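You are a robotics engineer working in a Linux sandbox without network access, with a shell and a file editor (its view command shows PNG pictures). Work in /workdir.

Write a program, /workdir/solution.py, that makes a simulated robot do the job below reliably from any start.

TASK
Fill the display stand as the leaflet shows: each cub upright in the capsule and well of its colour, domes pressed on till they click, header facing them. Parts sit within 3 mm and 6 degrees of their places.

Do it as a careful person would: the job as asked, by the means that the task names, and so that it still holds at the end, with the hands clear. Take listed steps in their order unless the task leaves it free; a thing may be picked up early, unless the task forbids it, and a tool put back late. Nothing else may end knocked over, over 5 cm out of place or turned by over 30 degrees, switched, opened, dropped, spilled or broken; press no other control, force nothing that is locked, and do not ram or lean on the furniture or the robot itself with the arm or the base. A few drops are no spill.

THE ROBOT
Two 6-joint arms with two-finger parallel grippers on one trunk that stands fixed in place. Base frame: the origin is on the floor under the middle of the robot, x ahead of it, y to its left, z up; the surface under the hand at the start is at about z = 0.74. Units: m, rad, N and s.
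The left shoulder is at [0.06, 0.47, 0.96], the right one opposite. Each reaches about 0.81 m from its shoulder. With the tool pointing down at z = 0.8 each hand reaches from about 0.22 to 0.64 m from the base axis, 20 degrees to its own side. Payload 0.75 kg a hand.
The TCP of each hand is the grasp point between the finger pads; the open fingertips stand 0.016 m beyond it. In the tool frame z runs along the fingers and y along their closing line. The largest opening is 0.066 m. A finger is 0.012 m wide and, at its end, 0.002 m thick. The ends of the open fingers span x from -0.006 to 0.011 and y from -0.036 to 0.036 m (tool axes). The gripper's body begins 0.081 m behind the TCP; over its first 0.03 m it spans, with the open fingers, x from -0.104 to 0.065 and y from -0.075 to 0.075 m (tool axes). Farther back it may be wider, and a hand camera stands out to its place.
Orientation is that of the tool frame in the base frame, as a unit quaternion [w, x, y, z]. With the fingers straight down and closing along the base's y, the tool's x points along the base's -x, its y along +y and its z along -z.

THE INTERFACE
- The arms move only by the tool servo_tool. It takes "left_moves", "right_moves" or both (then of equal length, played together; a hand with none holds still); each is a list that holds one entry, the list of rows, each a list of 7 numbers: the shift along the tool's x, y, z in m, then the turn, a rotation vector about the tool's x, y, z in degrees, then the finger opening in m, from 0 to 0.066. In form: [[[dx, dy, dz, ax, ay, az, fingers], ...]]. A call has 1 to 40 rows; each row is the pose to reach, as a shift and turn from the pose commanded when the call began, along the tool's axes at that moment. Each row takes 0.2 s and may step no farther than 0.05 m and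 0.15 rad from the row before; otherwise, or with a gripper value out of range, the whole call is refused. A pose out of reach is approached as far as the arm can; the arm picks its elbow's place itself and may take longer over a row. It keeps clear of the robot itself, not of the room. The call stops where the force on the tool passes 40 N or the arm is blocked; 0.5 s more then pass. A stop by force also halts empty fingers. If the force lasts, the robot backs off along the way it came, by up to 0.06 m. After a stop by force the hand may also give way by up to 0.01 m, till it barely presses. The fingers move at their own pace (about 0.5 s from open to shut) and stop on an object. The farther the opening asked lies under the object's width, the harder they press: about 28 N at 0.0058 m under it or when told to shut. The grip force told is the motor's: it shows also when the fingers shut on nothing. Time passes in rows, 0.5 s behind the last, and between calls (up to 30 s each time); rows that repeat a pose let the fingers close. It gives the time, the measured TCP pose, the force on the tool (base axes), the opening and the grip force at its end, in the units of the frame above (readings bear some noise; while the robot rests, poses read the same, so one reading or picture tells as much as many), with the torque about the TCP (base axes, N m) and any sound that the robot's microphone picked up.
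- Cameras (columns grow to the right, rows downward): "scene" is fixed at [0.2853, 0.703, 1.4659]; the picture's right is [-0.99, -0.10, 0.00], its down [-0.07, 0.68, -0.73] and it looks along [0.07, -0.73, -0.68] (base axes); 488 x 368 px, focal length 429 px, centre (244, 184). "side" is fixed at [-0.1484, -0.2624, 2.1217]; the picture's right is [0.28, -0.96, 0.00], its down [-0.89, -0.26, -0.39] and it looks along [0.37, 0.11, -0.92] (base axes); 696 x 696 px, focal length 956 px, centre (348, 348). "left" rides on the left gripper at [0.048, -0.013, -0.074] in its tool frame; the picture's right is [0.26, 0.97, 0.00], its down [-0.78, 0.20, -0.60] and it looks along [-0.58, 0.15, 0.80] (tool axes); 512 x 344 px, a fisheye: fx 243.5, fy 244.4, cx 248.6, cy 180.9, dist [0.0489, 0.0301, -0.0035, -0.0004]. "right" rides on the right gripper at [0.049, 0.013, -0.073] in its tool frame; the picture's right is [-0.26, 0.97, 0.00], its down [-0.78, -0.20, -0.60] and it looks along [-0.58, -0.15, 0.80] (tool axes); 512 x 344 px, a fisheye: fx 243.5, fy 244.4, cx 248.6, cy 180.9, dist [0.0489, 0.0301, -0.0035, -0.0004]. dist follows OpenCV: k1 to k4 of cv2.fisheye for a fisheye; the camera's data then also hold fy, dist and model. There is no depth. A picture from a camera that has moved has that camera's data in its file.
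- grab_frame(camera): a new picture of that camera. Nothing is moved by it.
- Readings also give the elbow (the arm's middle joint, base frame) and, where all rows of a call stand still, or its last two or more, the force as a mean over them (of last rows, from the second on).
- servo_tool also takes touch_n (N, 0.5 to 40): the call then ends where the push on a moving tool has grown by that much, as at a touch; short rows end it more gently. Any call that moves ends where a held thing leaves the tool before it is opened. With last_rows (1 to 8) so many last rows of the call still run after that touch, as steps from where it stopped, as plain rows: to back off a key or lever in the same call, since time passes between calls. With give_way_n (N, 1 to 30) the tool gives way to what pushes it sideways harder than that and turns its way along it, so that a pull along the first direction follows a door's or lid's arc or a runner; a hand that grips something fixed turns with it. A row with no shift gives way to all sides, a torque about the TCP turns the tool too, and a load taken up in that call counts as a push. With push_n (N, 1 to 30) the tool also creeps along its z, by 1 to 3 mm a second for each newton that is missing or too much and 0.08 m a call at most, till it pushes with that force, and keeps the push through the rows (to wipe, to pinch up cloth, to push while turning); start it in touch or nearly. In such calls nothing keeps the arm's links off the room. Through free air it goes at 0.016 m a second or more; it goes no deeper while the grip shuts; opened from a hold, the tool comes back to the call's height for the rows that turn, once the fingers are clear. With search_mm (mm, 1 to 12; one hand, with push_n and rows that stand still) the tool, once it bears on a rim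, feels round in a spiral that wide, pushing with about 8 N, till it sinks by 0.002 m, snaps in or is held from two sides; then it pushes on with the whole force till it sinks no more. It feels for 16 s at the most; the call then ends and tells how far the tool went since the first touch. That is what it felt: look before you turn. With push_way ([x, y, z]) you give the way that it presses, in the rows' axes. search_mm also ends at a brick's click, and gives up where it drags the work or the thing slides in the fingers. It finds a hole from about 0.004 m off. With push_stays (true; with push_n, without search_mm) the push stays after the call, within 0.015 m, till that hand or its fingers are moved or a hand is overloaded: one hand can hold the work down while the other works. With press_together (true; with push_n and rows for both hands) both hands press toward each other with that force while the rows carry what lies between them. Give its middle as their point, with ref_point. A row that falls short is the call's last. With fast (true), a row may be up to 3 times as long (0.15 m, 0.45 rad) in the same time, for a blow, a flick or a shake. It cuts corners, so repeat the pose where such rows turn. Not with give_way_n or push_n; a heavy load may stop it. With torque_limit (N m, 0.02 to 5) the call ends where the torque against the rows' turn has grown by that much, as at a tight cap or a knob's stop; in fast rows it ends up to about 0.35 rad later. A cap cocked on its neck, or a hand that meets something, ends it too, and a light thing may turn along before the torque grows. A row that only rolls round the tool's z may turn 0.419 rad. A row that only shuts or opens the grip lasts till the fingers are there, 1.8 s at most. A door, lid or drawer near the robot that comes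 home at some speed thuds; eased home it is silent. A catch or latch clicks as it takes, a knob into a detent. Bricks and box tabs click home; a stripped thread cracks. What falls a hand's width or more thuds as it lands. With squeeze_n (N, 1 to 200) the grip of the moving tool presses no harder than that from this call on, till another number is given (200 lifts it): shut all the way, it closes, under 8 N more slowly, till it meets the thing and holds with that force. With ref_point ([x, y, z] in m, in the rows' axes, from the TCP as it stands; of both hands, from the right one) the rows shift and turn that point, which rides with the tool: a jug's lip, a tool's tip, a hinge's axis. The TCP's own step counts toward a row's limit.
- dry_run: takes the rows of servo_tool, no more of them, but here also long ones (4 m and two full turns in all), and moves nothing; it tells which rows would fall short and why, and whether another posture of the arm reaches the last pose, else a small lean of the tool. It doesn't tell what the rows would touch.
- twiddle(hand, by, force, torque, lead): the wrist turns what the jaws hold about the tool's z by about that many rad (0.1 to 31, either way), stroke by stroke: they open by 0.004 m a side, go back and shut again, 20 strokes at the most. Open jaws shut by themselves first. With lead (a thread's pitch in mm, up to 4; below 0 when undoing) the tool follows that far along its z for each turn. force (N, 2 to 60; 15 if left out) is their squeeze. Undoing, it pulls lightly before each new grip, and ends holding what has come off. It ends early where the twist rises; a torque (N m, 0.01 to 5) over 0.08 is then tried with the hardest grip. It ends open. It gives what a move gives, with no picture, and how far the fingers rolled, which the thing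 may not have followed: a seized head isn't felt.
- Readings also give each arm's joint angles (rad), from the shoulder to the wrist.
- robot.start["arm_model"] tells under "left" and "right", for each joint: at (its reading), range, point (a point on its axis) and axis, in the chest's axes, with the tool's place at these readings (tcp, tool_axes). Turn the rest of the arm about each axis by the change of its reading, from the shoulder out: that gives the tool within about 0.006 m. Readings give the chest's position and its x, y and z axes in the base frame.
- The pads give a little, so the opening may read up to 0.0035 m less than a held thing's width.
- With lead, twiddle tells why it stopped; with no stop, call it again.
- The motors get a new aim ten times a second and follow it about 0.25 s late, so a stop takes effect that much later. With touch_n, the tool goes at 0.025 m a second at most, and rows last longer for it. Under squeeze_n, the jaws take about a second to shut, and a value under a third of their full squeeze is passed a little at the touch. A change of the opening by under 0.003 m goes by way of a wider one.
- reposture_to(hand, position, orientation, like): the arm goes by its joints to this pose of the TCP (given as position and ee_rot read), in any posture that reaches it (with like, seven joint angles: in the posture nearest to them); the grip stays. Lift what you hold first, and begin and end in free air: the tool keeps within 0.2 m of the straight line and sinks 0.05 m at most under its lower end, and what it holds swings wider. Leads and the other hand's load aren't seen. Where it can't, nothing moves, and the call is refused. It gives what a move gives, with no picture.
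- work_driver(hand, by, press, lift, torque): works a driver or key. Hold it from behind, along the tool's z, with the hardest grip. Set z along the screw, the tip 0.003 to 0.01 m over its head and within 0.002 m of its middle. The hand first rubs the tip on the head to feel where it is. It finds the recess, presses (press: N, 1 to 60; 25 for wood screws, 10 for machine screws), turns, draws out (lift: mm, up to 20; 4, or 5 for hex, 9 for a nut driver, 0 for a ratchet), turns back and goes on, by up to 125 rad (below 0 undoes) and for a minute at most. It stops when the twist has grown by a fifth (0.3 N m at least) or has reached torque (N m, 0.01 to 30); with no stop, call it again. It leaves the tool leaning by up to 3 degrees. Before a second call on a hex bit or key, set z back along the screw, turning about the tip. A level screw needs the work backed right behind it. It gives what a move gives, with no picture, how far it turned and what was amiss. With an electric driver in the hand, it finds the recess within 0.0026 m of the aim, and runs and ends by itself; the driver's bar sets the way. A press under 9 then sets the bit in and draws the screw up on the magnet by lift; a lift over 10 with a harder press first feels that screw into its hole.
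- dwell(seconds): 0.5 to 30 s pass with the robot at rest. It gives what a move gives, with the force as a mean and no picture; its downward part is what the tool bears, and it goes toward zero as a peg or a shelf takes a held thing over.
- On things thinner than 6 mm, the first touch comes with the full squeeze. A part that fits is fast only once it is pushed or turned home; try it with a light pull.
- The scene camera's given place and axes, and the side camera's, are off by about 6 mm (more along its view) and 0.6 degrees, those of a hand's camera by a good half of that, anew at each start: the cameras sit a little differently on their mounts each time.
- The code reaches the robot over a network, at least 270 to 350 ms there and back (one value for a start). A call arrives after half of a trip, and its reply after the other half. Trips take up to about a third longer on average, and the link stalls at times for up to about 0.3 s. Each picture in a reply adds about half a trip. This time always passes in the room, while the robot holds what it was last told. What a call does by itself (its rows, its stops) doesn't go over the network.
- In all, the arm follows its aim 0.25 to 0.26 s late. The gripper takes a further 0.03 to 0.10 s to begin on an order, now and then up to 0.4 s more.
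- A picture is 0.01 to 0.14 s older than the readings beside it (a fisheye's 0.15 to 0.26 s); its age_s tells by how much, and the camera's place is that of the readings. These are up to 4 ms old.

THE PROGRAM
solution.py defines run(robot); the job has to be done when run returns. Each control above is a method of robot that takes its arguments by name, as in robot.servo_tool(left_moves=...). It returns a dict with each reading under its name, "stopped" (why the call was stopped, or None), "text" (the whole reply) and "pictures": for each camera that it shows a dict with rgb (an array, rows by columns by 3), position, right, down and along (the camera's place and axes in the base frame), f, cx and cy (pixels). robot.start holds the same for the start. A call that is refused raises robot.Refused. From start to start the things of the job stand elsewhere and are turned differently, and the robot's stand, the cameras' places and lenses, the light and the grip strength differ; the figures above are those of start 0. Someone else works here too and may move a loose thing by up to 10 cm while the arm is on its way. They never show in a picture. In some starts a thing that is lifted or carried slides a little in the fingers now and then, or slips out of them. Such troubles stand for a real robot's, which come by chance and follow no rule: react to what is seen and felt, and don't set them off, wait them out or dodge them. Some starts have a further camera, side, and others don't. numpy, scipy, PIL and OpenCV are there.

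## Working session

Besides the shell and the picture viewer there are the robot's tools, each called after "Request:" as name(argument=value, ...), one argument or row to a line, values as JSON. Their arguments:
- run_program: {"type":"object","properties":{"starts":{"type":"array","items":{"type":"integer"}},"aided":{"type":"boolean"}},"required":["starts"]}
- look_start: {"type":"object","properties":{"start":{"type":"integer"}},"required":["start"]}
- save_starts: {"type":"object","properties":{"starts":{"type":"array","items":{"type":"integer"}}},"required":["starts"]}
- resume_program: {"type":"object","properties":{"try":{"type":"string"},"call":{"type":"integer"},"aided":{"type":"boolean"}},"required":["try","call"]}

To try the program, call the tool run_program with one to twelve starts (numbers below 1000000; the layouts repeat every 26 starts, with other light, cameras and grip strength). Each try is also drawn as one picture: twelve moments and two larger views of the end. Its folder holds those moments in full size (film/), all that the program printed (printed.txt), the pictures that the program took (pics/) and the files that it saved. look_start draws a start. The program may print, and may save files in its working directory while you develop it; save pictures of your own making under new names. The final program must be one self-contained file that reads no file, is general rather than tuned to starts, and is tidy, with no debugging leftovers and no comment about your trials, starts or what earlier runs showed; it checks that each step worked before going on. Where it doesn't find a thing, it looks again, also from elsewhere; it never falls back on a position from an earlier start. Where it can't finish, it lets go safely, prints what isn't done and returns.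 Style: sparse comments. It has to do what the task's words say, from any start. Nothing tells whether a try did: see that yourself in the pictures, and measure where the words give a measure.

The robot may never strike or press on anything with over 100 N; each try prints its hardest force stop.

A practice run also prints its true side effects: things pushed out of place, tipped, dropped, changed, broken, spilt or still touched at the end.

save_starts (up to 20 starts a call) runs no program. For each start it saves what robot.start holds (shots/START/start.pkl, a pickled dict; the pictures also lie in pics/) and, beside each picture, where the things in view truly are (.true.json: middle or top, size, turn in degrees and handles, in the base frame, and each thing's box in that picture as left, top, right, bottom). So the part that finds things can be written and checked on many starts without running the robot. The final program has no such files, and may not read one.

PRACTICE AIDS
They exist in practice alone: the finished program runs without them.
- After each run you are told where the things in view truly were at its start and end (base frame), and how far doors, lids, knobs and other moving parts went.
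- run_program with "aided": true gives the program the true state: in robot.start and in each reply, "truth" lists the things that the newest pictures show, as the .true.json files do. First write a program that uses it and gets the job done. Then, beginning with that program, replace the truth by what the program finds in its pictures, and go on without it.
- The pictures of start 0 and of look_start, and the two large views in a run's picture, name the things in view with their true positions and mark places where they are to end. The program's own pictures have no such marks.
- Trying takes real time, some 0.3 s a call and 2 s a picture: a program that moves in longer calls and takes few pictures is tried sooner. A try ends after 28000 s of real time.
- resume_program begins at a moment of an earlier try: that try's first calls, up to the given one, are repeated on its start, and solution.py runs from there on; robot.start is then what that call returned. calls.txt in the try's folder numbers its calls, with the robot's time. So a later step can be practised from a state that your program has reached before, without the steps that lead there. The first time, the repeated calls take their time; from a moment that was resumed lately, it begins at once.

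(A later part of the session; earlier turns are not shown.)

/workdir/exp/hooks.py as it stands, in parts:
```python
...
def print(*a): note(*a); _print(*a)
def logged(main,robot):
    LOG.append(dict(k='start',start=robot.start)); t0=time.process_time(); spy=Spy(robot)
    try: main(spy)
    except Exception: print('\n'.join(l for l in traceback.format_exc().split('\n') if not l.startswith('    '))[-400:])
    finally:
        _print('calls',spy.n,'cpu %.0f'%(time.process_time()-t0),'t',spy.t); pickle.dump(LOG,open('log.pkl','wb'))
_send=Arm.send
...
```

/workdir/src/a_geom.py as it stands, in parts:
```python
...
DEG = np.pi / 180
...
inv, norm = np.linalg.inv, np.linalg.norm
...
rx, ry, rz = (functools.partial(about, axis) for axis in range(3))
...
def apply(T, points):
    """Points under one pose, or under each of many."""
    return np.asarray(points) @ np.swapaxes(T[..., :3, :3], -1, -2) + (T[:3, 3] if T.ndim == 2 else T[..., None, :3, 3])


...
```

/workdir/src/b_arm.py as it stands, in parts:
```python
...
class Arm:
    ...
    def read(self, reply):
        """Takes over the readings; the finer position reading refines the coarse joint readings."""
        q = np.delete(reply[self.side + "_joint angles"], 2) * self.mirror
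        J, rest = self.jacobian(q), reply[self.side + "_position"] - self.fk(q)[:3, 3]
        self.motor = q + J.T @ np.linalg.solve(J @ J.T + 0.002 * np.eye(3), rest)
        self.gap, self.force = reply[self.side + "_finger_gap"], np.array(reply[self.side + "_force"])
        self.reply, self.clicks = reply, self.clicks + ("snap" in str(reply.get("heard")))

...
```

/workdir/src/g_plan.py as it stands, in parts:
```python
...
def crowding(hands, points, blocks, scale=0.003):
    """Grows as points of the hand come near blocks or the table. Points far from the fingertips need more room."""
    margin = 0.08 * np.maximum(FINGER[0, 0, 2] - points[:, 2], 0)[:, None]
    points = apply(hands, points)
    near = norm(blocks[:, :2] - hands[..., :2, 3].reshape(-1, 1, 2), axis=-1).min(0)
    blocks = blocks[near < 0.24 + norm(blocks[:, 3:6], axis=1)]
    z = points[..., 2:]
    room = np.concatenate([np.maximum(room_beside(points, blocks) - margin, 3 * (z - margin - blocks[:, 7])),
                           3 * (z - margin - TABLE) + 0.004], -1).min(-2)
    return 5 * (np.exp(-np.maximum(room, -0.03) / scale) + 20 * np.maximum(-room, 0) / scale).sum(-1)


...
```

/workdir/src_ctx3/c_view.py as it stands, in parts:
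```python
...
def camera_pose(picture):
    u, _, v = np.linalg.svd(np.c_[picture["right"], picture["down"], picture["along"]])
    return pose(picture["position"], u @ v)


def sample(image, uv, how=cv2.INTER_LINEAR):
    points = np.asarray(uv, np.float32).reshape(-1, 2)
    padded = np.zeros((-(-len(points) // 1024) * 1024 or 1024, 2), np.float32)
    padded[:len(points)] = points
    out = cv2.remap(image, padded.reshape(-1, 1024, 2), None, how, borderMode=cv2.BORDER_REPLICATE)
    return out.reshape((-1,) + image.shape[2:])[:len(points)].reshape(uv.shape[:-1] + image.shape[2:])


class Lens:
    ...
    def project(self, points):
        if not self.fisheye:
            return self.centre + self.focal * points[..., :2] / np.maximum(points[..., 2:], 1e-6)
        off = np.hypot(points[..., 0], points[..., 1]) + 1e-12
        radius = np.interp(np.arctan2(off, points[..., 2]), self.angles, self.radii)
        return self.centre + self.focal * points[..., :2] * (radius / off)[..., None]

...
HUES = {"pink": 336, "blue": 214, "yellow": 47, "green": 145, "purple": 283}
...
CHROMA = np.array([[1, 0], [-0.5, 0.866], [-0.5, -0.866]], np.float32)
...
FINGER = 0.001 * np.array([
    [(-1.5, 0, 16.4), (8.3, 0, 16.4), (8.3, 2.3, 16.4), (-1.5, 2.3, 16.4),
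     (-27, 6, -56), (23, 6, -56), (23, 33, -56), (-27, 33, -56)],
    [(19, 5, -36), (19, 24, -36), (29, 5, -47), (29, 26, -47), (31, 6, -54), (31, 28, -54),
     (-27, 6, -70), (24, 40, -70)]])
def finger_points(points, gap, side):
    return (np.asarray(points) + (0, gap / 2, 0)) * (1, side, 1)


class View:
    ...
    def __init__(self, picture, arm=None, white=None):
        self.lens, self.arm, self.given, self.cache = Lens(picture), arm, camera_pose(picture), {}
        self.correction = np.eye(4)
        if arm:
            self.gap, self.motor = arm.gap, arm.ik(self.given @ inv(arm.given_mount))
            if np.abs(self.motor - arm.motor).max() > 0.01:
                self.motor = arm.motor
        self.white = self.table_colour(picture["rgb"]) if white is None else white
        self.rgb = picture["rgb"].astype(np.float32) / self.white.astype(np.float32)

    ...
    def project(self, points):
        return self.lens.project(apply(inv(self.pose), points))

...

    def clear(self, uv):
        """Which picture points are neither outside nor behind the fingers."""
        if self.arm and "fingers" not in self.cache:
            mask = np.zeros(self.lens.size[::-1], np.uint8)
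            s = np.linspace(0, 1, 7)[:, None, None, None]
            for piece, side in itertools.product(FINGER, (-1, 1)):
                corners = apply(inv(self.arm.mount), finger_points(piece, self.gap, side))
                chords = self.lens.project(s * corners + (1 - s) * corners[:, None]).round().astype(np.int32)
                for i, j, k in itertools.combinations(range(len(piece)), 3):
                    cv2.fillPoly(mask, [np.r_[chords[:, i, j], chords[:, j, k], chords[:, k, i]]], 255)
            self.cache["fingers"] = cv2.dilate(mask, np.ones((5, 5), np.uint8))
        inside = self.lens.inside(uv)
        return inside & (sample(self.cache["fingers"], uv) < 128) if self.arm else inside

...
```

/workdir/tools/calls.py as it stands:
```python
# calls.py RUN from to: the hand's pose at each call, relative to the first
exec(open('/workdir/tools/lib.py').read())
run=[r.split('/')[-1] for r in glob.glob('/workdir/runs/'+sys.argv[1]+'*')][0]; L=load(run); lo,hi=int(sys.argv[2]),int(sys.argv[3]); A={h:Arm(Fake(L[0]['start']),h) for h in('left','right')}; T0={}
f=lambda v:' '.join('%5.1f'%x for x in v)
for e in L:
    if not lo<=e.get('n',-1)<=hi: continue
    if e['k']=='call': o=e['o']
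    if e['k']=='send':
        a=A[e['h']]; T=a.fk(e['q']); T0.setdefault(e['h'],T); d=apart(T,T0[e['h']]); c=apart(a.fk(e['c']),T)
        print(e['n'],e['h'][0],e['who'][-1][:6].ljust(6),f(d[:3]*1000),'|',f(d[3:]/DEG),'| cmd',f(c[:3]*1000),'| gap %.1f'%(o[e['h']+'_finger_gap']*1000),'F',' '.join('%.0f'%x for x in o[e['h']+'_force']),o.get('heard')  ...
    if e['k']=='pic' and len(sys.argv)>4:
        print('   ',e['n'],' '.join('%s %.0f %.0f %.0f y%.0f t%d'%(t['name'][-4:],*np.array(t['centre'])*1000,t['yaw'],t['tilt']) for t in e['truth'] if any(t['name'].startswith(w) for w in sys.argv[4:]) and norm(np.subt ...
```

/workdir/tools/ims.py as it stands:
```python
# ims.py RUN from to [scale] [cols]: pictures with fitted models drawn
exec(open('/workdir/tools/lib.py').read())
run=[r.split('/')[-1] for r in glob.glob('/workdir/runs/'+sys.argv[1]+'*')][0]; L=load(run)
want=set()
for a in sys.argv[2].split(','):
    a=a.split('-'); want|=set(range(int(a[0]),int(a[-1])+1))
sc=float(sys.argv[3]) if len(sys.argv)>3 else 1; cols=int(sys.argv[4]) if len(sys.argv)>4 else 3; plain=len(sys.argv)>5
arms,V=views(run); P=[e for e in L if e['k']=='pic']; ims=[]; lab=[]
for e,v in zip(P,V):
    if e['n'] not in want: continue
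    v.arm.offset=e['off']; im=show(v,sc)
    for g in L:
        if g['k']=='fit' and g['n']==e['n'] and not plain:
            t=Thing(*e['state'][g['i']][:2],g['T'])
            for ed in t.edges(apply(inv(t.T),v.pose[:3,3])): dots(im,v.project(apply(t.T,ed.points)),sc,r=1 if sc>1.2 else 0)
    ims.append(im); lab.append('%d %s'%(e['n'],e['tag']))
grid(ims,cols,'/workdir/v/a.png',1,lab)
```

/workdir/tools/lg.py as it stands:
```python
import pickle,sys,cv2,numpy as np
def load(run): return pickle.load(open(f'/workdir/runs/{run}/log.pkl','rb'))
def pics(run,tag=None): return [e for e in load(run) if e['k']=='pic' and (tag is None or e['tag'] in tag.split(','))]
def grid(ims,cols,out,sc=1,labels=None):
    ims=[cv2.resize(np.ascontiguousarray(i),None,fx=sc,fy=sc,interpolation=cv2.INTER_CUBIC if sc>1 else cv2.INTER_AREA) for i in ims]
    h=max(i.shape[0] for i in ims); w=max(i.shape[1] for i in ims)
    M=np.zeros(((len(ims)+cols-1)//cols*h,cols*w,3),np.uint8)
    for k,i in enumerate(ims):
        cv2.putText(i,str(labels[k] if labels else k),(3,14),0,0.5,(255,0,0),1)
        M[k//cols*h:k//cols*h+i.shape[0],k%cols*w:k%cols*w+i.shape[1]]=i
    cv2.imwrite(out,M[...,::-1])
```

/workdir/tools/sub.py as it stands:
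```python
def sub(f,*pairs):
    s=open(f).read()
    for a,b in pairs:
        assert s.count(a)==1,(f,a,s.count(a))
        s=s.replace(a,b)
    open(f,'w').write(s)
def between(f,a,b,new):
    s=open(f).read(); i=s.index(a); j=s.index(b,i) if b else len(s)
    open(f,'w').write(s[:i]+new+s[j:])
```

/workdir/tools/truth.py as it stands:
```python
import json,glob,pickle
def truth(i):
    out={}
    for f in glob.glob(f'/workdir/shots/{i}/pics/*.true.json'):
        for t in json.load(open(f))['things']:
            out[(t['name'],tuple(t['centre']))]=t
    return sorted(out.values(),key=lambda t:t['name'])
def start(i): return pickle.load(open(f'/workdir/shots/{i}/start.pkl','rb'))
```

```bash
cd /workdir; ls -la runs/027_start9 runs/027_start25 | head -40; cat runs/027_start9/printed.txt | tail; tail -3 runs/027_start9/calls.txt | cut -c1-300; tail -3 runs/027_start25/calls.txt | cut -c1-300; free -m; df -h /workdir /tmp | cat
```

```text
runs/027_start25:
total 1464
drwxr-xr-x  4 agent agent    4096 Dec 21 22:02 .
drwxr-xr-x 54 agent agent    4096 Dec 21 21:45 ..
-rw-r--r--  1 agent agent    9143 Jan  1  1970 calls.txt
drwxr-xr-x  2 agent agent    4096 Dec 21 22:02 film
-rw-r--r--  1 agent agent 1361195 Jan  1  1970 film.png
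drwxr-xr-x  2 agent agent   12288 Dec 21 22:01 pics
-rw-r--r--  1 agent agent      32 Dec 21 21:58 printed.txt
-rw-r--r--  1 agent agent   93022 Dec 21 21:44 solution.py

runs/027_start9:
total 1532
drwxr-xr-x  4 agent agent    4096 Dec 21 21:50 .
drwxr-xr-x 54 agent agent    4096 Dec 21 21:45 ..
-rw-r--r--  1 agent agent    1138 Jan  1  1970 calls.txt
drwxr-xr-x  2 agent agent    4096 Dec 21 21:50 film
-rw-r--r--  1 agent agent 1452210 Jan  1  1970 film.png
drwxr-xr-x  2 agent agent    4096 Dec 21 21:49 pics
-rw-r--r--  1 agent agent       0 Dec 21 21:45 printed.txt
-rw-r--r--  1 agent agent   93022 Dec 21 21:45 solution.py
52 159.3 s grab_frame
53 162.7 s servo_tool
54 163.1 s grab_frame
402 921.9 s servo_tool
403 923.4 s servo_tool
404 923.8 s grab_frame
               total        used        free      shared  buff/cache   available
Mem:            3987         349        3371          13         494        3638
Swap:              0           0           0
Filesystem      Size  Used Avail Use% Mounted on
/dev/vda        252G  5.6G   76G   7% /
/dev/vda        252G  5.6G   76G   7% /
```

```bash
cd /workdir; cat src/f_find.py
```

```text
# ---------------------------------------------------------------- finding things

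CELL, MARGIN = 0.003, 90
CELLS = np.stack(np.meshgrid(np.arange(0.14, 0.9, CELL), np.arange(-0.66, 0.72, CELL), indexing="ij"), -1)


def spot(image, z, inner, outer, contrast, x=0):
    """Tests that an image laid out at height z is stronger at an inner point than at an outer one, all in mm."""
    return [(image, z, contrast, inner * way + (x, 0), outer * way + (x, 0)) for way in around(12)[:, :2]]


def border(image, z, half, inner, outer, contrast):
    """The same tests along a rectangle's sides, at two distances outside it."""
    tests = []
    for axis, side in itertools.product((0, 1), (-1, 1)):
        out, along = side * np.eye(2)[axis], np.eye(2)[1 - axis]
        for s in np.linspace(-1, 1, 6) * (half[1 - axis] - 24):
            tests.append((image, z, contrast, *(s * along + (half[axis] + d) * out for d in (inner, outer))))
    return tests


def strip(image, z, half, inner, outer, contrast):
    """The same tests across a line along x, and past its ends."""
    return ([(image, z, contrast, (x, inner), (x, outer)) for x in np.linspace(8 - half, half - 8, 12)]
            + [(image, z, contrast, (s * (half - d), inner), (s * (half + d), inner)) for s in (-1, 1) for d in (6, 12, 20)])


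def patterns(thing):
    """The ways in which a thing shows from above: tests, the turns to try them at, its pose among them, and a weight."""
    colour = thing.colour
    tests, turns = {
        "stand": (border("green", 10, (110, 44), -12, 12, 0.8), range(0, 180, 4)),
        "insert": ([test for k, name in enumerate(COLOURS) for test in spot(name, 8, 3, 42, 0.25, 68 * (k - 1))]
                   + border("light", 14, (102, 27), -6, 12, 0.15), range(0, 360, 5)),
        "cup": (spot(colour, 16, 18, 33, 0.7), [0]),
        "cub": (spot(colour, 24, 6, 21, 0.7) + spot("purple", 34, 0, 15, 0.5), [0]),
        "dome": (spot("glass", 16, 16, 33, 0.06), [0]),
        "cup tray": (border("dark", 6, (100, 135), -18, 12, 0.25) + border("light", 14, (100, 135), -5, -15, 0.15)
                     + border("dark", 6, (100, 135), 0, 12, 0.15), range(0, 180, 2)),
        "cub tray": (border("light", 4, (95, 55), -24, -9, 0.25) + border("light", 8, (95, 55), 12, 0, 0.15),
                     range(0, 180, 3)),
        "card": (strip("green", 28, 100, 0, -21, 0.7) + strip("yellow", 100, 100, 0, 24, 0.5)
                 + strip("dark", 16, 60, -12, -39, 0.3), range(-180, 1, 2)),
        "leaflet": (strip("light", 2, 210, -87, -102, 0.06) + strip("glass", 2, 210, -87, -105, -0.05), range(-130, -49)),
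    }[thing.kind]
    ways = [(tests, turns, pose(0.006 * UP * (thing.kind == "card")), 1)]
    if thing.kind == "cub":
        ways.append((spot(colour, 14, 4, 24, 0.7) + spot("purple", 16, 0, 15, 0.5, 12), range(0, 360, 30),
                     pose((-HEAD[2], 0, 0.011), ry(90 * DEG)), 0.75))
    return ways


class Chart:
    """The table from above, as the mean of several pictures laid out at a given height."""

    def __init__(self, views):
        self.views = views
        self.level, self.layout = functools.lru_cache(None)(self.level), functools.lru_cache(2)(self.layout)

    def layout(self, z):
        points, laid = np.dstack([CELLS, np.full(CELLS.shape[:2], TABLE + z / 1000)]), []
        for view in self.views:
            uv, far = view.project(points), norm(points - view.pose[:3, 3], axis=-1)
            laid.append((uv.astype(np.float32), (view.clear(uv) * (0.3 / np.maximum(far, 0.3)) ** 4).astype(np.float32)))
        return laid

    def level(self, name, z):
        total, weights = 0, 1e-9
        for view, (uv, weight) in zip(self.views, self.layout(z)):
            image = np.minimum(4 * view.image(name), 1) if name in HUES else view.image(name)
            total, weights = total + weight * sample(image, uv), weights + weight
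        usual = np.median((total / weights)[weights > 0.02])
        level = cv2.GaussianBlur((total + 0.005 * usual) / (weights + 0.005), (0, 0), 0.7)
        return np.pad(level.astype(np.float32), MARGIN, "edge")

    def scores(self, tests, yaw):
        total = 0
        for name, z, contrast, *points in tests:
            inner, outer = (self.level(name, z)[i:, j:][:CELLS.shape[0], :CELLS.shape[1]] for i, j in
                            MARGIN + np.round(points @ rz(-yaw)[:2, :2] / 1000 / CELL).astype(int))
            total += np.clip((inner - outer) / contrast, -1, 1)
        return total / len(tests)

    def match(self, thing, allowed):
        """The score and pose of a thing's best match in the allowed cells."""
        found = []
        for tests, turns, T, weight in patterns(thing):
            scores = np.array([self.scores(tests, yaw * DEG) for yaw in turns])
            best = np.where(allowed, cv2.GaussianBlur(scores.max(0), (0, 0), 1), -1)
            i, j = np.unravel_index(best.argmax(), best.shape)
            found.append((weight * best[i, j], flat(*CELLS[i, j], turns[scores[:, i, j].argmax()] * DEG) @ T))
        return max(found, key=lambda item: item[0])


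def in_view(view, thing):
    """The share of a thing that lies in a picture, clear of the fingers."""
    return view.clear(view.project(apply(thing.T, thing.underside()))).mean()


def sight(view, shape, T, span=0.036, reaches=(7, 5, 3, 2)):
    """Fits a large shape to a picture whose own place is in doubt."""
    T = search(view, shape, turned(T, np.array([-110, 0, 110]) * span), span)[0]
    return fit([view], [shape], [T], [prior((50, 50, 20), (6, 6, 12))], reaches)[0]


def calibrate(arms, views, landmarks):
    """Sets the joint offsets so that the landmarks lie still on the table in all pictures."""
    def residuals(x, scale):
        for arm, offset in zip(arms, x[:12].reshape(2, 6)):
            arm.offset = offset
        for thing, T, move in zip(landmarks, first, x[12:].reshape(-1, 3)):
            thing.T = T @ flat(*move, 0)
        return np.concatenate([softened(misses(view.lens, inv(view.pose) @ thing.T, t), scale) / np.sqrt(len(t[0]) / 10)
                               for view, thing, t in sightings] + [x[:12] / 0.03, x[12:]])

    for span, reaches in ((0.036, (7, 5, 3, 2)), (0.009, (3, 2))):
        sightings, first = [], [thing.T for thing in landmarks]
        for view, thing in itertools.product(views, landmarks):
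            if in_view(view, thing) > 0.5:
                _, share, traced = sight(view, thing.edges, thing.T, span, reaches)
                if share > 0.5 and len(traced[0]) > 80:
                    sightings.append((view, thing, traced))
        x = np.r_[arms[0].offset, arms[1].offset, np.zeros(3 * len(landmarks))]
        for scale in (30, 1):
            x = x + solve(lambda d: residuals(x + d, scale), len(x), 30)
        residuals(x, 1)
    return sightings
```

```bash
cd /workdir; python3 - <<'E'
exec(open('tools/sub.py').read())
sub('src/g_plan.py',('''    margin = 0.08 * np.maximum(FINGER[0, 0, 2] - points[:, 2], 0)[:, None]
''','''    if hands.ndim > 2 and len(hands) > 64:
        return np.concatenate([crowding(some, points, blocks, scale) for some in np.array_split(hands, len(hands) // 32)])
    margin = 0.08 * np.maximum(FINGER[0, 0, 2] - points[:, 2], 0)[:, None]
'''))
sub('src/f_find.py',('''        self.views = views
        self.level, self.layout = functools.lru_cache(None)(self.level), functools.lru_cache(2)(self.layout)

    def layout''','''        self.views = views

    @functools.lru_cache(1)
    def layout'''),('''    def level(self, name, z):''','''    @functools.lru_cache(16)
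    def level(self, name, z):'''))
between('src/c_view.py','    def clear(self, uv):',None,'''    @functools.cached_property
    def fingers(self):
        mask = np.zeros(self.lens.size[::-1], np.uint8)
        s = np.linspace(0, 1, 7)[:, None, None, None]
        for piece, side in itertools.product(FINGER, (-1, 1)):
            corners = apply(inv(self.arm.mount), finger_points(piece, self.gap, side))
            chords = self.lens.project(s * corners + (1 - s) * corners[:, None]).round().astype(np.int32)
            for i, j, k in itertools.combinations(range(len(piece)), 3):
                cv2.fillPoly(mask, [np.r_[chords[:, i, j], chords[:, j, k], chords[:, k, i]]], 255)
        return cv2.dilate(mask, np.ones((5, 5), np.uint8))

    def clear(self, uv):
        """Which picture points are neither outside nor behind the fingers."""
        inside = self.lens.inside(uv)
        return inside & (sample(self.fingers, uv) < 128) if self.arm else inside

    @functools.lru_cache(40)
    def image(self, name, blur=0):
        """How much each pixel shows of a colour, of light, of darkness or of a dome's bluish haze."""
        if blur:
            return cv2.GaussianBlur(self.image(name), (0, 0), blur)
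        light = self.rgb @ np.full(3, 1 / 3, np.float32)
        if name in HUES:
            chroma = self.rgb @ (CHROMA @ rz(HUES[name] * DEG)[:2, :2]).astype(np.float32)
            return np.maximum(chroma[..., 0] - np.abs(chroma[..., 1]), 0) / (cv2.blur(light, (25, 25)) + 0.25)
        if name == "glass":
            tint = (self.rgb - light[..., None]) / (light[..., None] + 0.1) - np.float32([-0.05, 0.02, 0.03])
            return np.minimum(light, 0.65) - 0.2 * np.log(norm(cv2.GaussianBlur(tint, (0, 0), 0.8), axis=-1) + 0.03)
        return {"light": light, "dark": -light, "no red": -self.rgb[..., 0], "no blue": -self.rgb[..., 2]}[name]
''')
sub('src/c_view.py',('''        self.lens, self.arm, self.given, self.cache = Lens(picture), arm, camera_pose(picture), {}
        self.correction = np.eye(4)
''','''        self.lens, self.arm, self.given, self.correction = Lens(picture), arm, camera_pose(picture), np.eye(4)
'''))
sub('exp/hooks.py',("'t',spy.t);","'t',spy.t,'MB',__import__('resource').getrusage(0).ru_maxrss//1024);"))
E
grep -n "\.cache" src/*.py tools/*.py | head; python3 tools/sum.py 027_start16 v; python3 tools/sum.py 027_start8 v | head -8;  python3 tools/sum.py 027_start23 v; python3 tools/sum.py 027_start22 v; python3 tools/sum.py 027_start20 v; python3 tools/sum.py 027_start0 v | head -9
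```

```text
src/c_view.py:92:    @functools.cached_property
== 027_start16
   87 insert 0.8 0.3 1.1 0.2 q 0 | true 0.1 0.0 t0 y0
   130 pink cup 0.4 0. 2.3 0. q 0.97 | true 0.4 -0.5 t0
   170 blue cup 0.1 0.1 1.3 0. q 0.86 | true 1.5 -0.5 t0
   199 yellow cup 0.4 0.1 1.4 0. q 0.94 | true 1.3 0.5 t1
   261 pink cub 1.1 0.1 0.4 15.9 q 0.93 | true 1.1 -0.5 t0 y15
   261 the pink cub does not sit right
   327 pink cub 1.2 0.1 1.4 0.1 q 0.89 | true 1.4 -0.5 t0 y0
   369 blue cub 0.4 2.2 1.1 0.7 q 0.76 | true 1.3 -0.5 t0 y0
   407 yellow cub 0.8 2.9 5.1 0. q 0.67 | true 1.0 -0.5 t0 y0
   407 the yellow cub does not sit right
   435 yellow cub 0.8 1.7 1.9 1.4 q 0.66 | true 1.5 -0.5 t0 y-1
   464 pink dome 0.9 4.8 0. 0. q 0.51 | true 1.1 -0.5 t0
   496 blue dome 1.2 3. 0. 0. q 0.75 | true 1.0 -0.5 t0
   546 yellow dome 6.4 1.9 0. 0. q 0.29 | true 1.0 -0.5 t0
   603 card 2. 0.1 1. 0.1 q 0 | true 0.7 0.0 t2 y0
   606 done
== 027_start8
   77 insert 0.2 0.6 0.7 0.2 q 0 | true 0.2 0.0 t0 y0
   116 pink cup 0.2 0.1 1. 0. q 0.95 | true 1.0 -0.5 t0
   141 blue cup 0. 0. 1.6 0. q 0.79 | true 0.2 0.5 t0
   184 yellow cup 0.5 0.4 2.1 0. q 0.98 | true 1.0 -0.5 t0
   217 pink cub 0.6 0.5 1.5 5.1 q 0.91 | true 0.8 -0.5 t0 y-4
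   217 the pink cub does not sit right
   246 pink cub 0.4 0.6 0.9 0.6 q 0.91 | true 2.1 -0.5 t0 y0
== 027_start23
   93 insert 0.7 0.2 1.1 0. q 0 | true 0.9 0.0 t0 y0
   122 pink cup 0.5 1.2 2.8 0. q 0.96 | true 0.7 -0.5 t0
   169 blue cup 0.3 0.2 0.9 0. q 0.86 | true 0.9 -0.5 t0
   201 yellow cup 0.4 1.1 0.1 0. q 0.97 | true 0.4 0.5 t0
   231 pink cub 2.9 1.7 9.1 7.8 q 0.84 | true 1.5 0.5 t10 y-6
   231 the pink cub does not sit right
   261 pink cub 0.1 0.9 0.8 0.9 q 0.91 | true 1.5 -0.5 t0 y2
   292 blue cub 0.6 1.5 1.4 2.8 q 0.78 | true 2.9 -0.5 t0 y0
   320 yellow cub 0.8 3.6 2.7 0.8 q 0.63 | true 1.3 -0.5 t0 y0
   320 the yellow cub does not sit right
   351 yellow cub 0.7 2.4 2.2 1.9 q 0.61 | true 1.3 -0.5 t0 y3
   378 pink dome 2.7 6.5 0. 0. q 0.38 | true 1.5 -0.5 t0
   404 blue dome 3.6 7.5 0.1 0. q 0.39 | true 0.9 -0.5 t0
   435 yellow dome 0.1 3.7 0. 0. q 0.46 | true 0.4 -0.5 t0
   453 the card could not be made out in the hand
   492 card 0.1 0.9 0.8 0.1 q 0 | true 0.7 0.0 t0 y0
   494 done
== 027_start22
   77 the stand was not found
   303 the insert would not go into its seat
   380 insert 0. 0.8 0.3 0.1 q 0 | true 0.1 0.0 t0 y0
   416 pink cup 0.1 0.6 0.9 0. q 0.97 | true 1.0 -0.5 t0
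   449 blue cup 0.3 0. 1.9 0. q 0.78 | true 0.1 -0.5 t0
   509 yellow cup 0.5 0.6 0.1 0. q 0.78 | true 0.4 0.5 t0
   551 pink cub 0.3 0.2 0.8 3.9 q 0.92 | true 1.2 -0.5 t0 y-4
   627 blue cub 0.5 0.1 1.8 2.4 q 0.77 | true 2.2 -0.5 t0 y0
   645 STOP ['steer', 'steer'] stopped in row 6 (left hand): the force on the tool passed its limit at 41 N (the readings are from after the 
   646 STOP ['steer', 'steer'] stopped in row 6 (left hand): the force on the tool passed its limit at 43 N (the readings are from after the 
   735 yellow cub 1.2 0.4 1.4 0.9 q 0.64 | true 1.2 -0.5 t0 y0
   776 pink dome 0.4 2.6 0.1 0. q 0.43 | true 0.2 -0.5 t0
   805 blue dome 1.6 2.9 0. 0. q 0.36 | true 0.1 -0.5 t0
   859 yellow dome 2. 5.4 0. 0. q 0.41 | true 1.3 -0.5 t0
   1096 card 0.9 0.1 0.8 0.2 q 0 | true 0.1 0.0 t0 y0
   1098 done
== 027_start20
   76 insert 0.4 0.4 0.7 0. q 0 | true 0.2 0.0 t0 y0
   103 pink cup 0.1 0.3 0.7 0. q 0.98 | true 0.2 -0.5 t0
   131 blue cup 0.4 0.5 1.2 0. q 0.95 | true 0.2 -0.5 t0
   163 yellow cup 0.5 0.4 0.5 0. q 0.96 | true 0.8 -0.5 t0
   215 pink cub 0.6 0.5 0.2 0.5 q 0.93 | true 2.1 -0.5 t0 y0
   254 blue cub 0.9 0.4 0.7 0.1 q 0.8 | true 0.8 -0.5 t0 y0
   299 yellow cub 1.2 0.7 2. 0.5 q 0.72 | true 0.8 -0.5 t0 y0
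   330 pink dome 0.8 4.7 0. 0. q 0.56 | true 0.2 -0.5 t0
   367 blue dome 2.3 3.9 0. 0. q 0.67 | true 1.0 -0.5 t0
   399 yellow dome 6.8 4.7 0.1 0. q 0.26 | true 0.8 -0.5 t0
   515 card 1.1 1.9 0.3 0. q 0 | true 0.9 0.0 t0 y0
   517 done
== 027_start0
   93 insert 0.2 0.3 0.9 0.2 q 0 | true 0.7 0.0 t0 y0
   130 pink cup 0.4 0.8 2.1 0. q 0.92 | true 0.6 -0.5 t0
   158 blue cup 0.4 0.2 2.1 0. q 0.93 | true 0.8 0.5 t0
   190 yellow cup 0.1 0.3 0.7 0. q 0.95 | true 0.7 -0.5 t0
   225 pink cub 0.6 0.3 1.3 2.5 q 0.94 | true 0.9 -0.5 t0 y2
   239 STOP ['travel', 'follow'] stopped in row 10 (left hand): the held thing left the tool; the commanded pose is now the measured one
   240 the blue cub is not in the left hand
   328 the blue cub was not found
```

```bash
cd /workdir; head -3 tools/{held,steers,calls,series,cubs,zoom,ims}.py | grep '^#'; python3 tools/calls.py 027_start0 226 241; python3 tools/cubs.py dome 027_start20 027_start22 027_start16 027_start23 027_start8; python3 tools/cubs.py cub 027_start20 027_start22 027_start16 027_start23 027_start8
```

```text
# held.py RUN from to: believed and true pose of the part being handled, at each picture
# steers.py RUN from to: what each steer missed by, and the true offset of the held part from its place at each picture
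# calls.py RUN from to: the hand's pose at each call, relative to the first
# series.py RUN name: true pose of a thing whenever it changes
# cubs.py RUNS: each cub or dome release: how it was held, and what the cub did
# zoom.py RUN n,n,.. name [half px] [scale] [cols]: crops round the true place of a thing
# ims.py RUN from to [scale] [cols]: pictures with fitted models drawn
227 l follow   0.0   0.0   0.0 |   0.0   0.0   0.0 | cmd  -2.2  -3.4  10.0 | gap 39.8 F 8 -11 -6  
229 l follow  -1.7   3.3   7.1 |   2.8  21.8 -11.8 | cmd   5.8  -1.4  10.6 | gap 39.8 F -5 3 -4  
231 l steer    5.8   2.6 -16.7 |   2.6  21.0 -10.8 | cmd   2.7   0.6  -2.8 | gap 39.8 F -7 7 4  
233 l steer    5.5   2.4 -27.9 |   2.7  21.2 -11.0 | cmd   2.8   0.5  -2.3 | gap 39.8 F -9 10 4  
234 l grip     6.3   1.1 -27.6 |   2.4  21.0 -11.2 | cmd   2.0   1.8  -2.6 | gap 18.3 F -4 4 3  
235 l steer   10.6  -2.6  -7.4 |   3.0  21.8 -10.4 | cmd   0.5  -1.3   7.2 | gap 18.3 F -3 5 -2  
236 l steer    4.6   3.7  13.3 |   2.9  21.1 -11.0 | cmd   0.9  -1.0  11.1 | gap 18.3 F 13 -13 -5  
239 l follow -146.5  47.3   3.1 |  36.9  -2.8 -174.7 | cmd   0.0   0.0  -0.0 | gap 0.1 F -3 2 -1 thud stopped in row 10 (left hand): the held 
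240 l grip   -146.6  47.4   3.2 |  36.8  -2.9 -174.9 | cmd   0.1  -0.1  -0.1 | gap 0.1 F -2 3 0  
241 l steer  -147.4  47.8  15.4 |  35.5  -1.8 -176.1 | cmd   3.8  -3.1  10.3 | gap 0.1 F -1 1 -6  
27 16 464 p r close 109 lean -23 gap 47.4 z 777 t1 yaw   0 >   1 t0 cup   1 t1 off 0.0
27 16 496 b r close 108 lean -24 gap 48.4 z 776 t1 yaw   1 >   1 t0 cup   1 t1 off 1.4
27 16 546 y r close 110 lean -26 gap 48.6 z 777 t9 yaw   0 >  -3 t0 cup   0 t9 off 1.4
27 20 330 p r close  58 lean -32 gap 48.9 z 776 t0 yaw   0 >   0 t0 cup   1 t0 off 2.0
27 20 367 b r close  69 lean -16 gap 47.9 z 776 t0 yaw   0 >   7 t0 cup  -4 t0 off 1.0
27 20 399 y r close  98 lean -15 gap 48.6 z 776 t0 yaw   1 >   1 t0 cup   2 t0 off 0.0
27 22 776 p r close  74 lean -23 gap 47.8 z 776 t1 yaw  -5 >  -4 t0 cup   1 t1 off 1.0
27 22 805 b r close  98 lean -38 gap 47.1 z 777 t1 yaw   1 >   8 t0 cup   4 t1 off 1.0
27 22 859 y l close 170 lean -45 gap 48.7 z 776 t1 yaw   1 >   1 t0 cup   0 t1 off 1.0
27 23 378 p l close  89 lean -16 gap 48.9 z 776 t1 yaw   2 >   2 t0 cup   0 t1 off 1.4
27 23 404 b l close 102 lean -23 gap 48.2 z 776 t1 yaw  -1 >  -1 t0 cup   0 t1 off 2.0
27 23 435 y l close 108 lean -22 gap 48.6 z 776 t2 yaw   3 >   3 t0 cup   0 t2 off 1.0
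27  8 403 p l close  61 lean -15 gap 47.2 z 776 t1 yaw   0 >   0 t0 cup   0 t1 off 1.4
27  8 435 b r close  70 lean -37 gap 47.4 z 776 t1 yaw   2 >   3 t0 cup   0 t1 off 1.0
27  8 466 y r close  40 lean -30 gap 47.9 z 777 t1 yaw   0 >   0 t0 cup   0 t1 off 1.4
27 16 261 p l close  90 lean -23 gap 19.6 z 776 t2 yaw  -1 >  16 t0 cup   4 t1 off 0.0
27 16 327 p r close  92 lean -38 gap 18.4 z 775 t0 yaw   0 >   0 t0 cup   0 t0 off 0.0
27 16 369 b l close   0 lean -30 gap 23.8 z 776 t1 yaw   2 >   0 t0 cup  -1 t0 off 1.4
27 16 407 y l close  89 lean  -9 gap 17.6 z 776 t1 yaw   2 >   1 t0 cup   0 t0 off 1.0
27 16 435 y r close  91 lean -25 gap 18.1 z 776 t2 yaw  -1 >  -1 t0 cup   0 t0 off 1.0
27 20 215 p l close  88 lean -23 gap 19.2 z 776 t1 yaw   1 >   0 t0 cup  -1 t0 off 2.2
27 20 254 b l close  89 lean -29 gap 18.4 z 777 t2 yaw  -1 >   0 t0 cup   2 t3 off 1.0
27 20 299 y r close  89 lean -23 gap 18.3 z 776 t1 yaw   1 >   1 t0 cup   0 t1 off 0.0
27 22 551 p l close  12 lean -38 gap 23.4 z 776 t1 yaw  -1 >  -4 t0 cup  -3 t0 off 1.0
27 22 627 b l close  13 lean -39 gap 23.3 z 777 t3 yaw   1 >   1 t0 cup   0 t2 off 2.0
27 22 735 y l close  51 lean -49 gap 18.9 z 777 t1 yaw   1 >   0 t0 cup  -1 t0 off 1.0
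27 23 231 p l close 180 lean -24 gap 23.9 z 776 t2 yaw   0 >  -7 t10 cup  -1 t0 off 2.2
27 23 261 p l close  92 lean -32 gap 18.8 z 776 t2 yaw   2 >   2 t0 cup   0 t0 off 1.0
27 23 292 b l close  90 lean -26 gap 17.9 z 776 t3 yaw  -1 >  -1 t0 cup   1 t1 off 2.0
27 23 320 y l close  91 lean -14 gap 18.8 z 776 t3 yaw   1 >   1 t0 cup   0 t0 off 1.0
27 23 351 y l close  90 lean -16 gap 17.6 z 776 t3 yaw   3 >   3 t0 cup   0 t1 off 1.0
27  8 217 p l close  91 lean -24 gap 19.7 z 778 t4 yaw   1 >  -5 t0 cup  -4 t0 off 1.0
27  8 246 p l close  92 lean -24 gap 17.1 z 777 t3 yaw   0 >   0 t0 cup   0 t0 off 1.0
27  8 288 b l close 167 lean   3 gap 23.2 z 776 t1 yaw   2 >   2 t0 cup   0 t0 off 1.0
27  8 352 y l close  89 lean -20 gap 17.7 z 778 t4 yaw  -1 >   2 t0 cup   0 t0 off 1.4
```

```bash
cd /workdir; python3 - <<'E'
exec(open('tools/lib.py').read())
L=load('027_start0')
for e in L:
    if e['k']=='call' and 233<=e['n']<=241: o=e['o']; print(e['n'],o['time'],o['left_position'],o['left_finger_gap'],o['left_grip_force'],o.get('heard'),[l[:200] for l in o['text'].split('\n') if 'heard' in l or 'stopped' in l][:2])
    if e['k']=='pic' and 228<=e['n']<=260: print(e['n'],e['tag'],[(t['centre'],t['tilt']) for t in e['truth'] if t['name']=='blue cub'])
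E
ls runs/027_start0/film; python3 tools/ims.py 027_start0 232,237 1.3 2
```

```text
228 approach [([0.501, 0.056, 0.758], 0)]
230 approach [([0.501, 0.056, 0.758], 0)]
232 pick [([0.501, 0.056, 0.758], 0)]
233 524.9 [0.4901, 0.0511, 0.7787] 0.0398 0.0 None []
234 526.5 [0.4909, 0.0498, 0.779] 0.0183 27.9 None []
235 528.9 [0.4952, 0.0461, 0.7992] 0.0183 27.8 None []
236 531.2 [0.4892, 0.0524, 0.8199] 0.0183 27.9 None []
237 pick [([0.5, 0.058, 0.799], 1)]
238 538.9 [0.3596, 0.1426, 0.8119] 0.0162 28.3 None []
239 541.7 [0.3381, 0.096, 0.8097] 0.0001 21.9 thud ['heard: thud', 'stopped in row 10 (left hand): the held thing left the tool; the commanded pose is now the measured one']
240 543.2 [0.338, 0.0961, 0.8098] 0.0001 22.1 None []
241 545.5 [0.3372, 0.0965, 0.822] 0.0001 22.5 None []
244 look_around [([0.205, 0.389, 0.009], 90)]
246 look_around [([0.205, 0.389, 0.009], 90)]
248 look_around [([0.205, 0.389, 0.009], 90)]
252 survey [([0.205, 0.389, 0.009], 90)]
254 survey [([0.205, 0.389, 0.009], 90)]
256 survey [([0.205, 0.389, 0.009], 90)]
258 survey [([0.205, 0.389, 0.009], 90)]
260 survey [([0.205, 0.389, 0.009], 90)]
00_0s.png
01_57s.png
02_139s.png
03_230s.png
04_325s.png
05_504s.png
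06_704s.png
07_1033s.png
08_1213s.png
09_1498s.png
10_1760s.png
11_2130s.png
```

View /workdir/v/a.png

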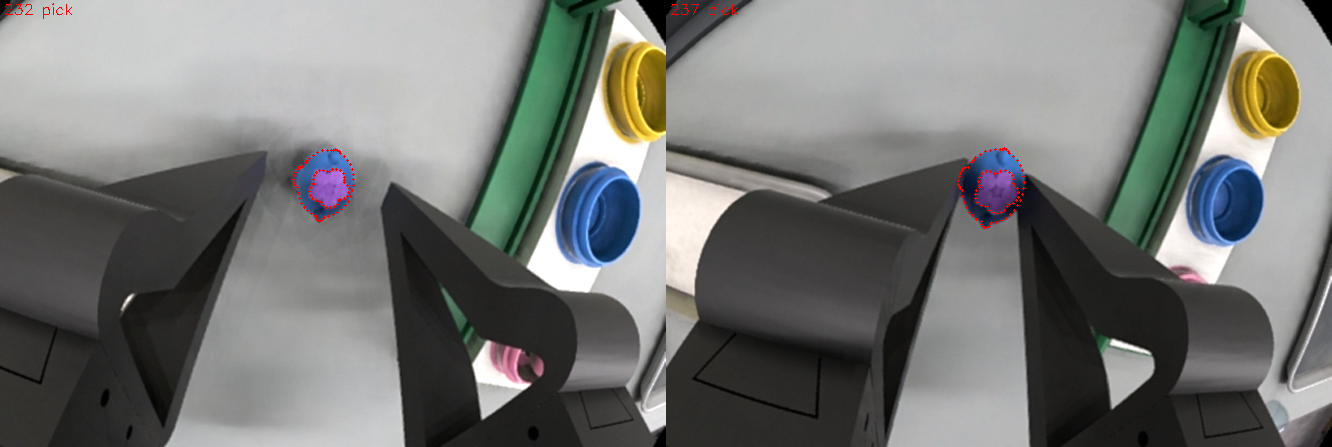

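```bash
cd /workdir; cat > tools/slips.py <<'E'
# slips.py RUNPREFIXES: changes of the finger gap, and of the true pose in the hand, while carrying
exec(open('/workdir/tools/lib.py').read())
for d in sorted(sum([glob.glob('/workdir/runs/'+a+'*/log.pkl') for a in sys.argv[1:]],[])):
    run=d.split('/')[-2]; L=load(run); last={}; out=[]; carries=0
    for e in L:
        if e['k']!='call': continue
        o=e['o']
        for h in('left','right'):
            g,f=o[h+'_finger_gap'],o[h+'_grip_force']
            if h in last and last[h][1]>15 and f>15 and last[h][0]>.001:
                if 'follow' in e['who']: carries+=1
                if abs(g-last[h][0])>.00035 and not {'descend','bear_down','unload','lower'}&set(e['who']): out.append('%d%s %s %.1f>%.1f'%(e['n'],h[0],e['who'][-2][:5],last[h][0]*1000,g*1000))
            last[h]=(g,f)
    print(run,carries,'; '.join(out))
E
python3 tools/slips.py 02
```

```text
020_start24 0 
021_start0 0 
021_start1 0 
021_start3 0 
021_start4 0 
022_start0 11 105r trave 47.1>46.3; 228r steer 19.3>18.5
022_start1 24 146r trave 46.7>45.7; 219l steer 19.1>18.7
024_start1 12 270l steer 19.2>18.8; 280l steer 18.8>0.2
024_start3 12 
024_start4 20 
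025_start1 20 
025_start20 40 287l trave 19.4>18.8; 418l steer 3.0>1.5; 641l steer 1.4>2.2; 642l steer 2.2>3.9
025_start5 28 89r relea 53.3>64.6; 584r steer 48.9>48.1
025_start9 16 458l steer 2.9>1.4
027_start0 9 238l trave 18.3>16.2; 239l trave 16.2>0.1
027_start16 30 
027_start20 30 408l steer 5.4>1.5
027_start22 46 
027_start23 29 329l steer 18.5>18.1; 342l steer 18.1>17.6
027_start8 21 227l steer 17.9>17.2; 333l steer 18.1>17.7; 477l steer 1.7>1.2
```

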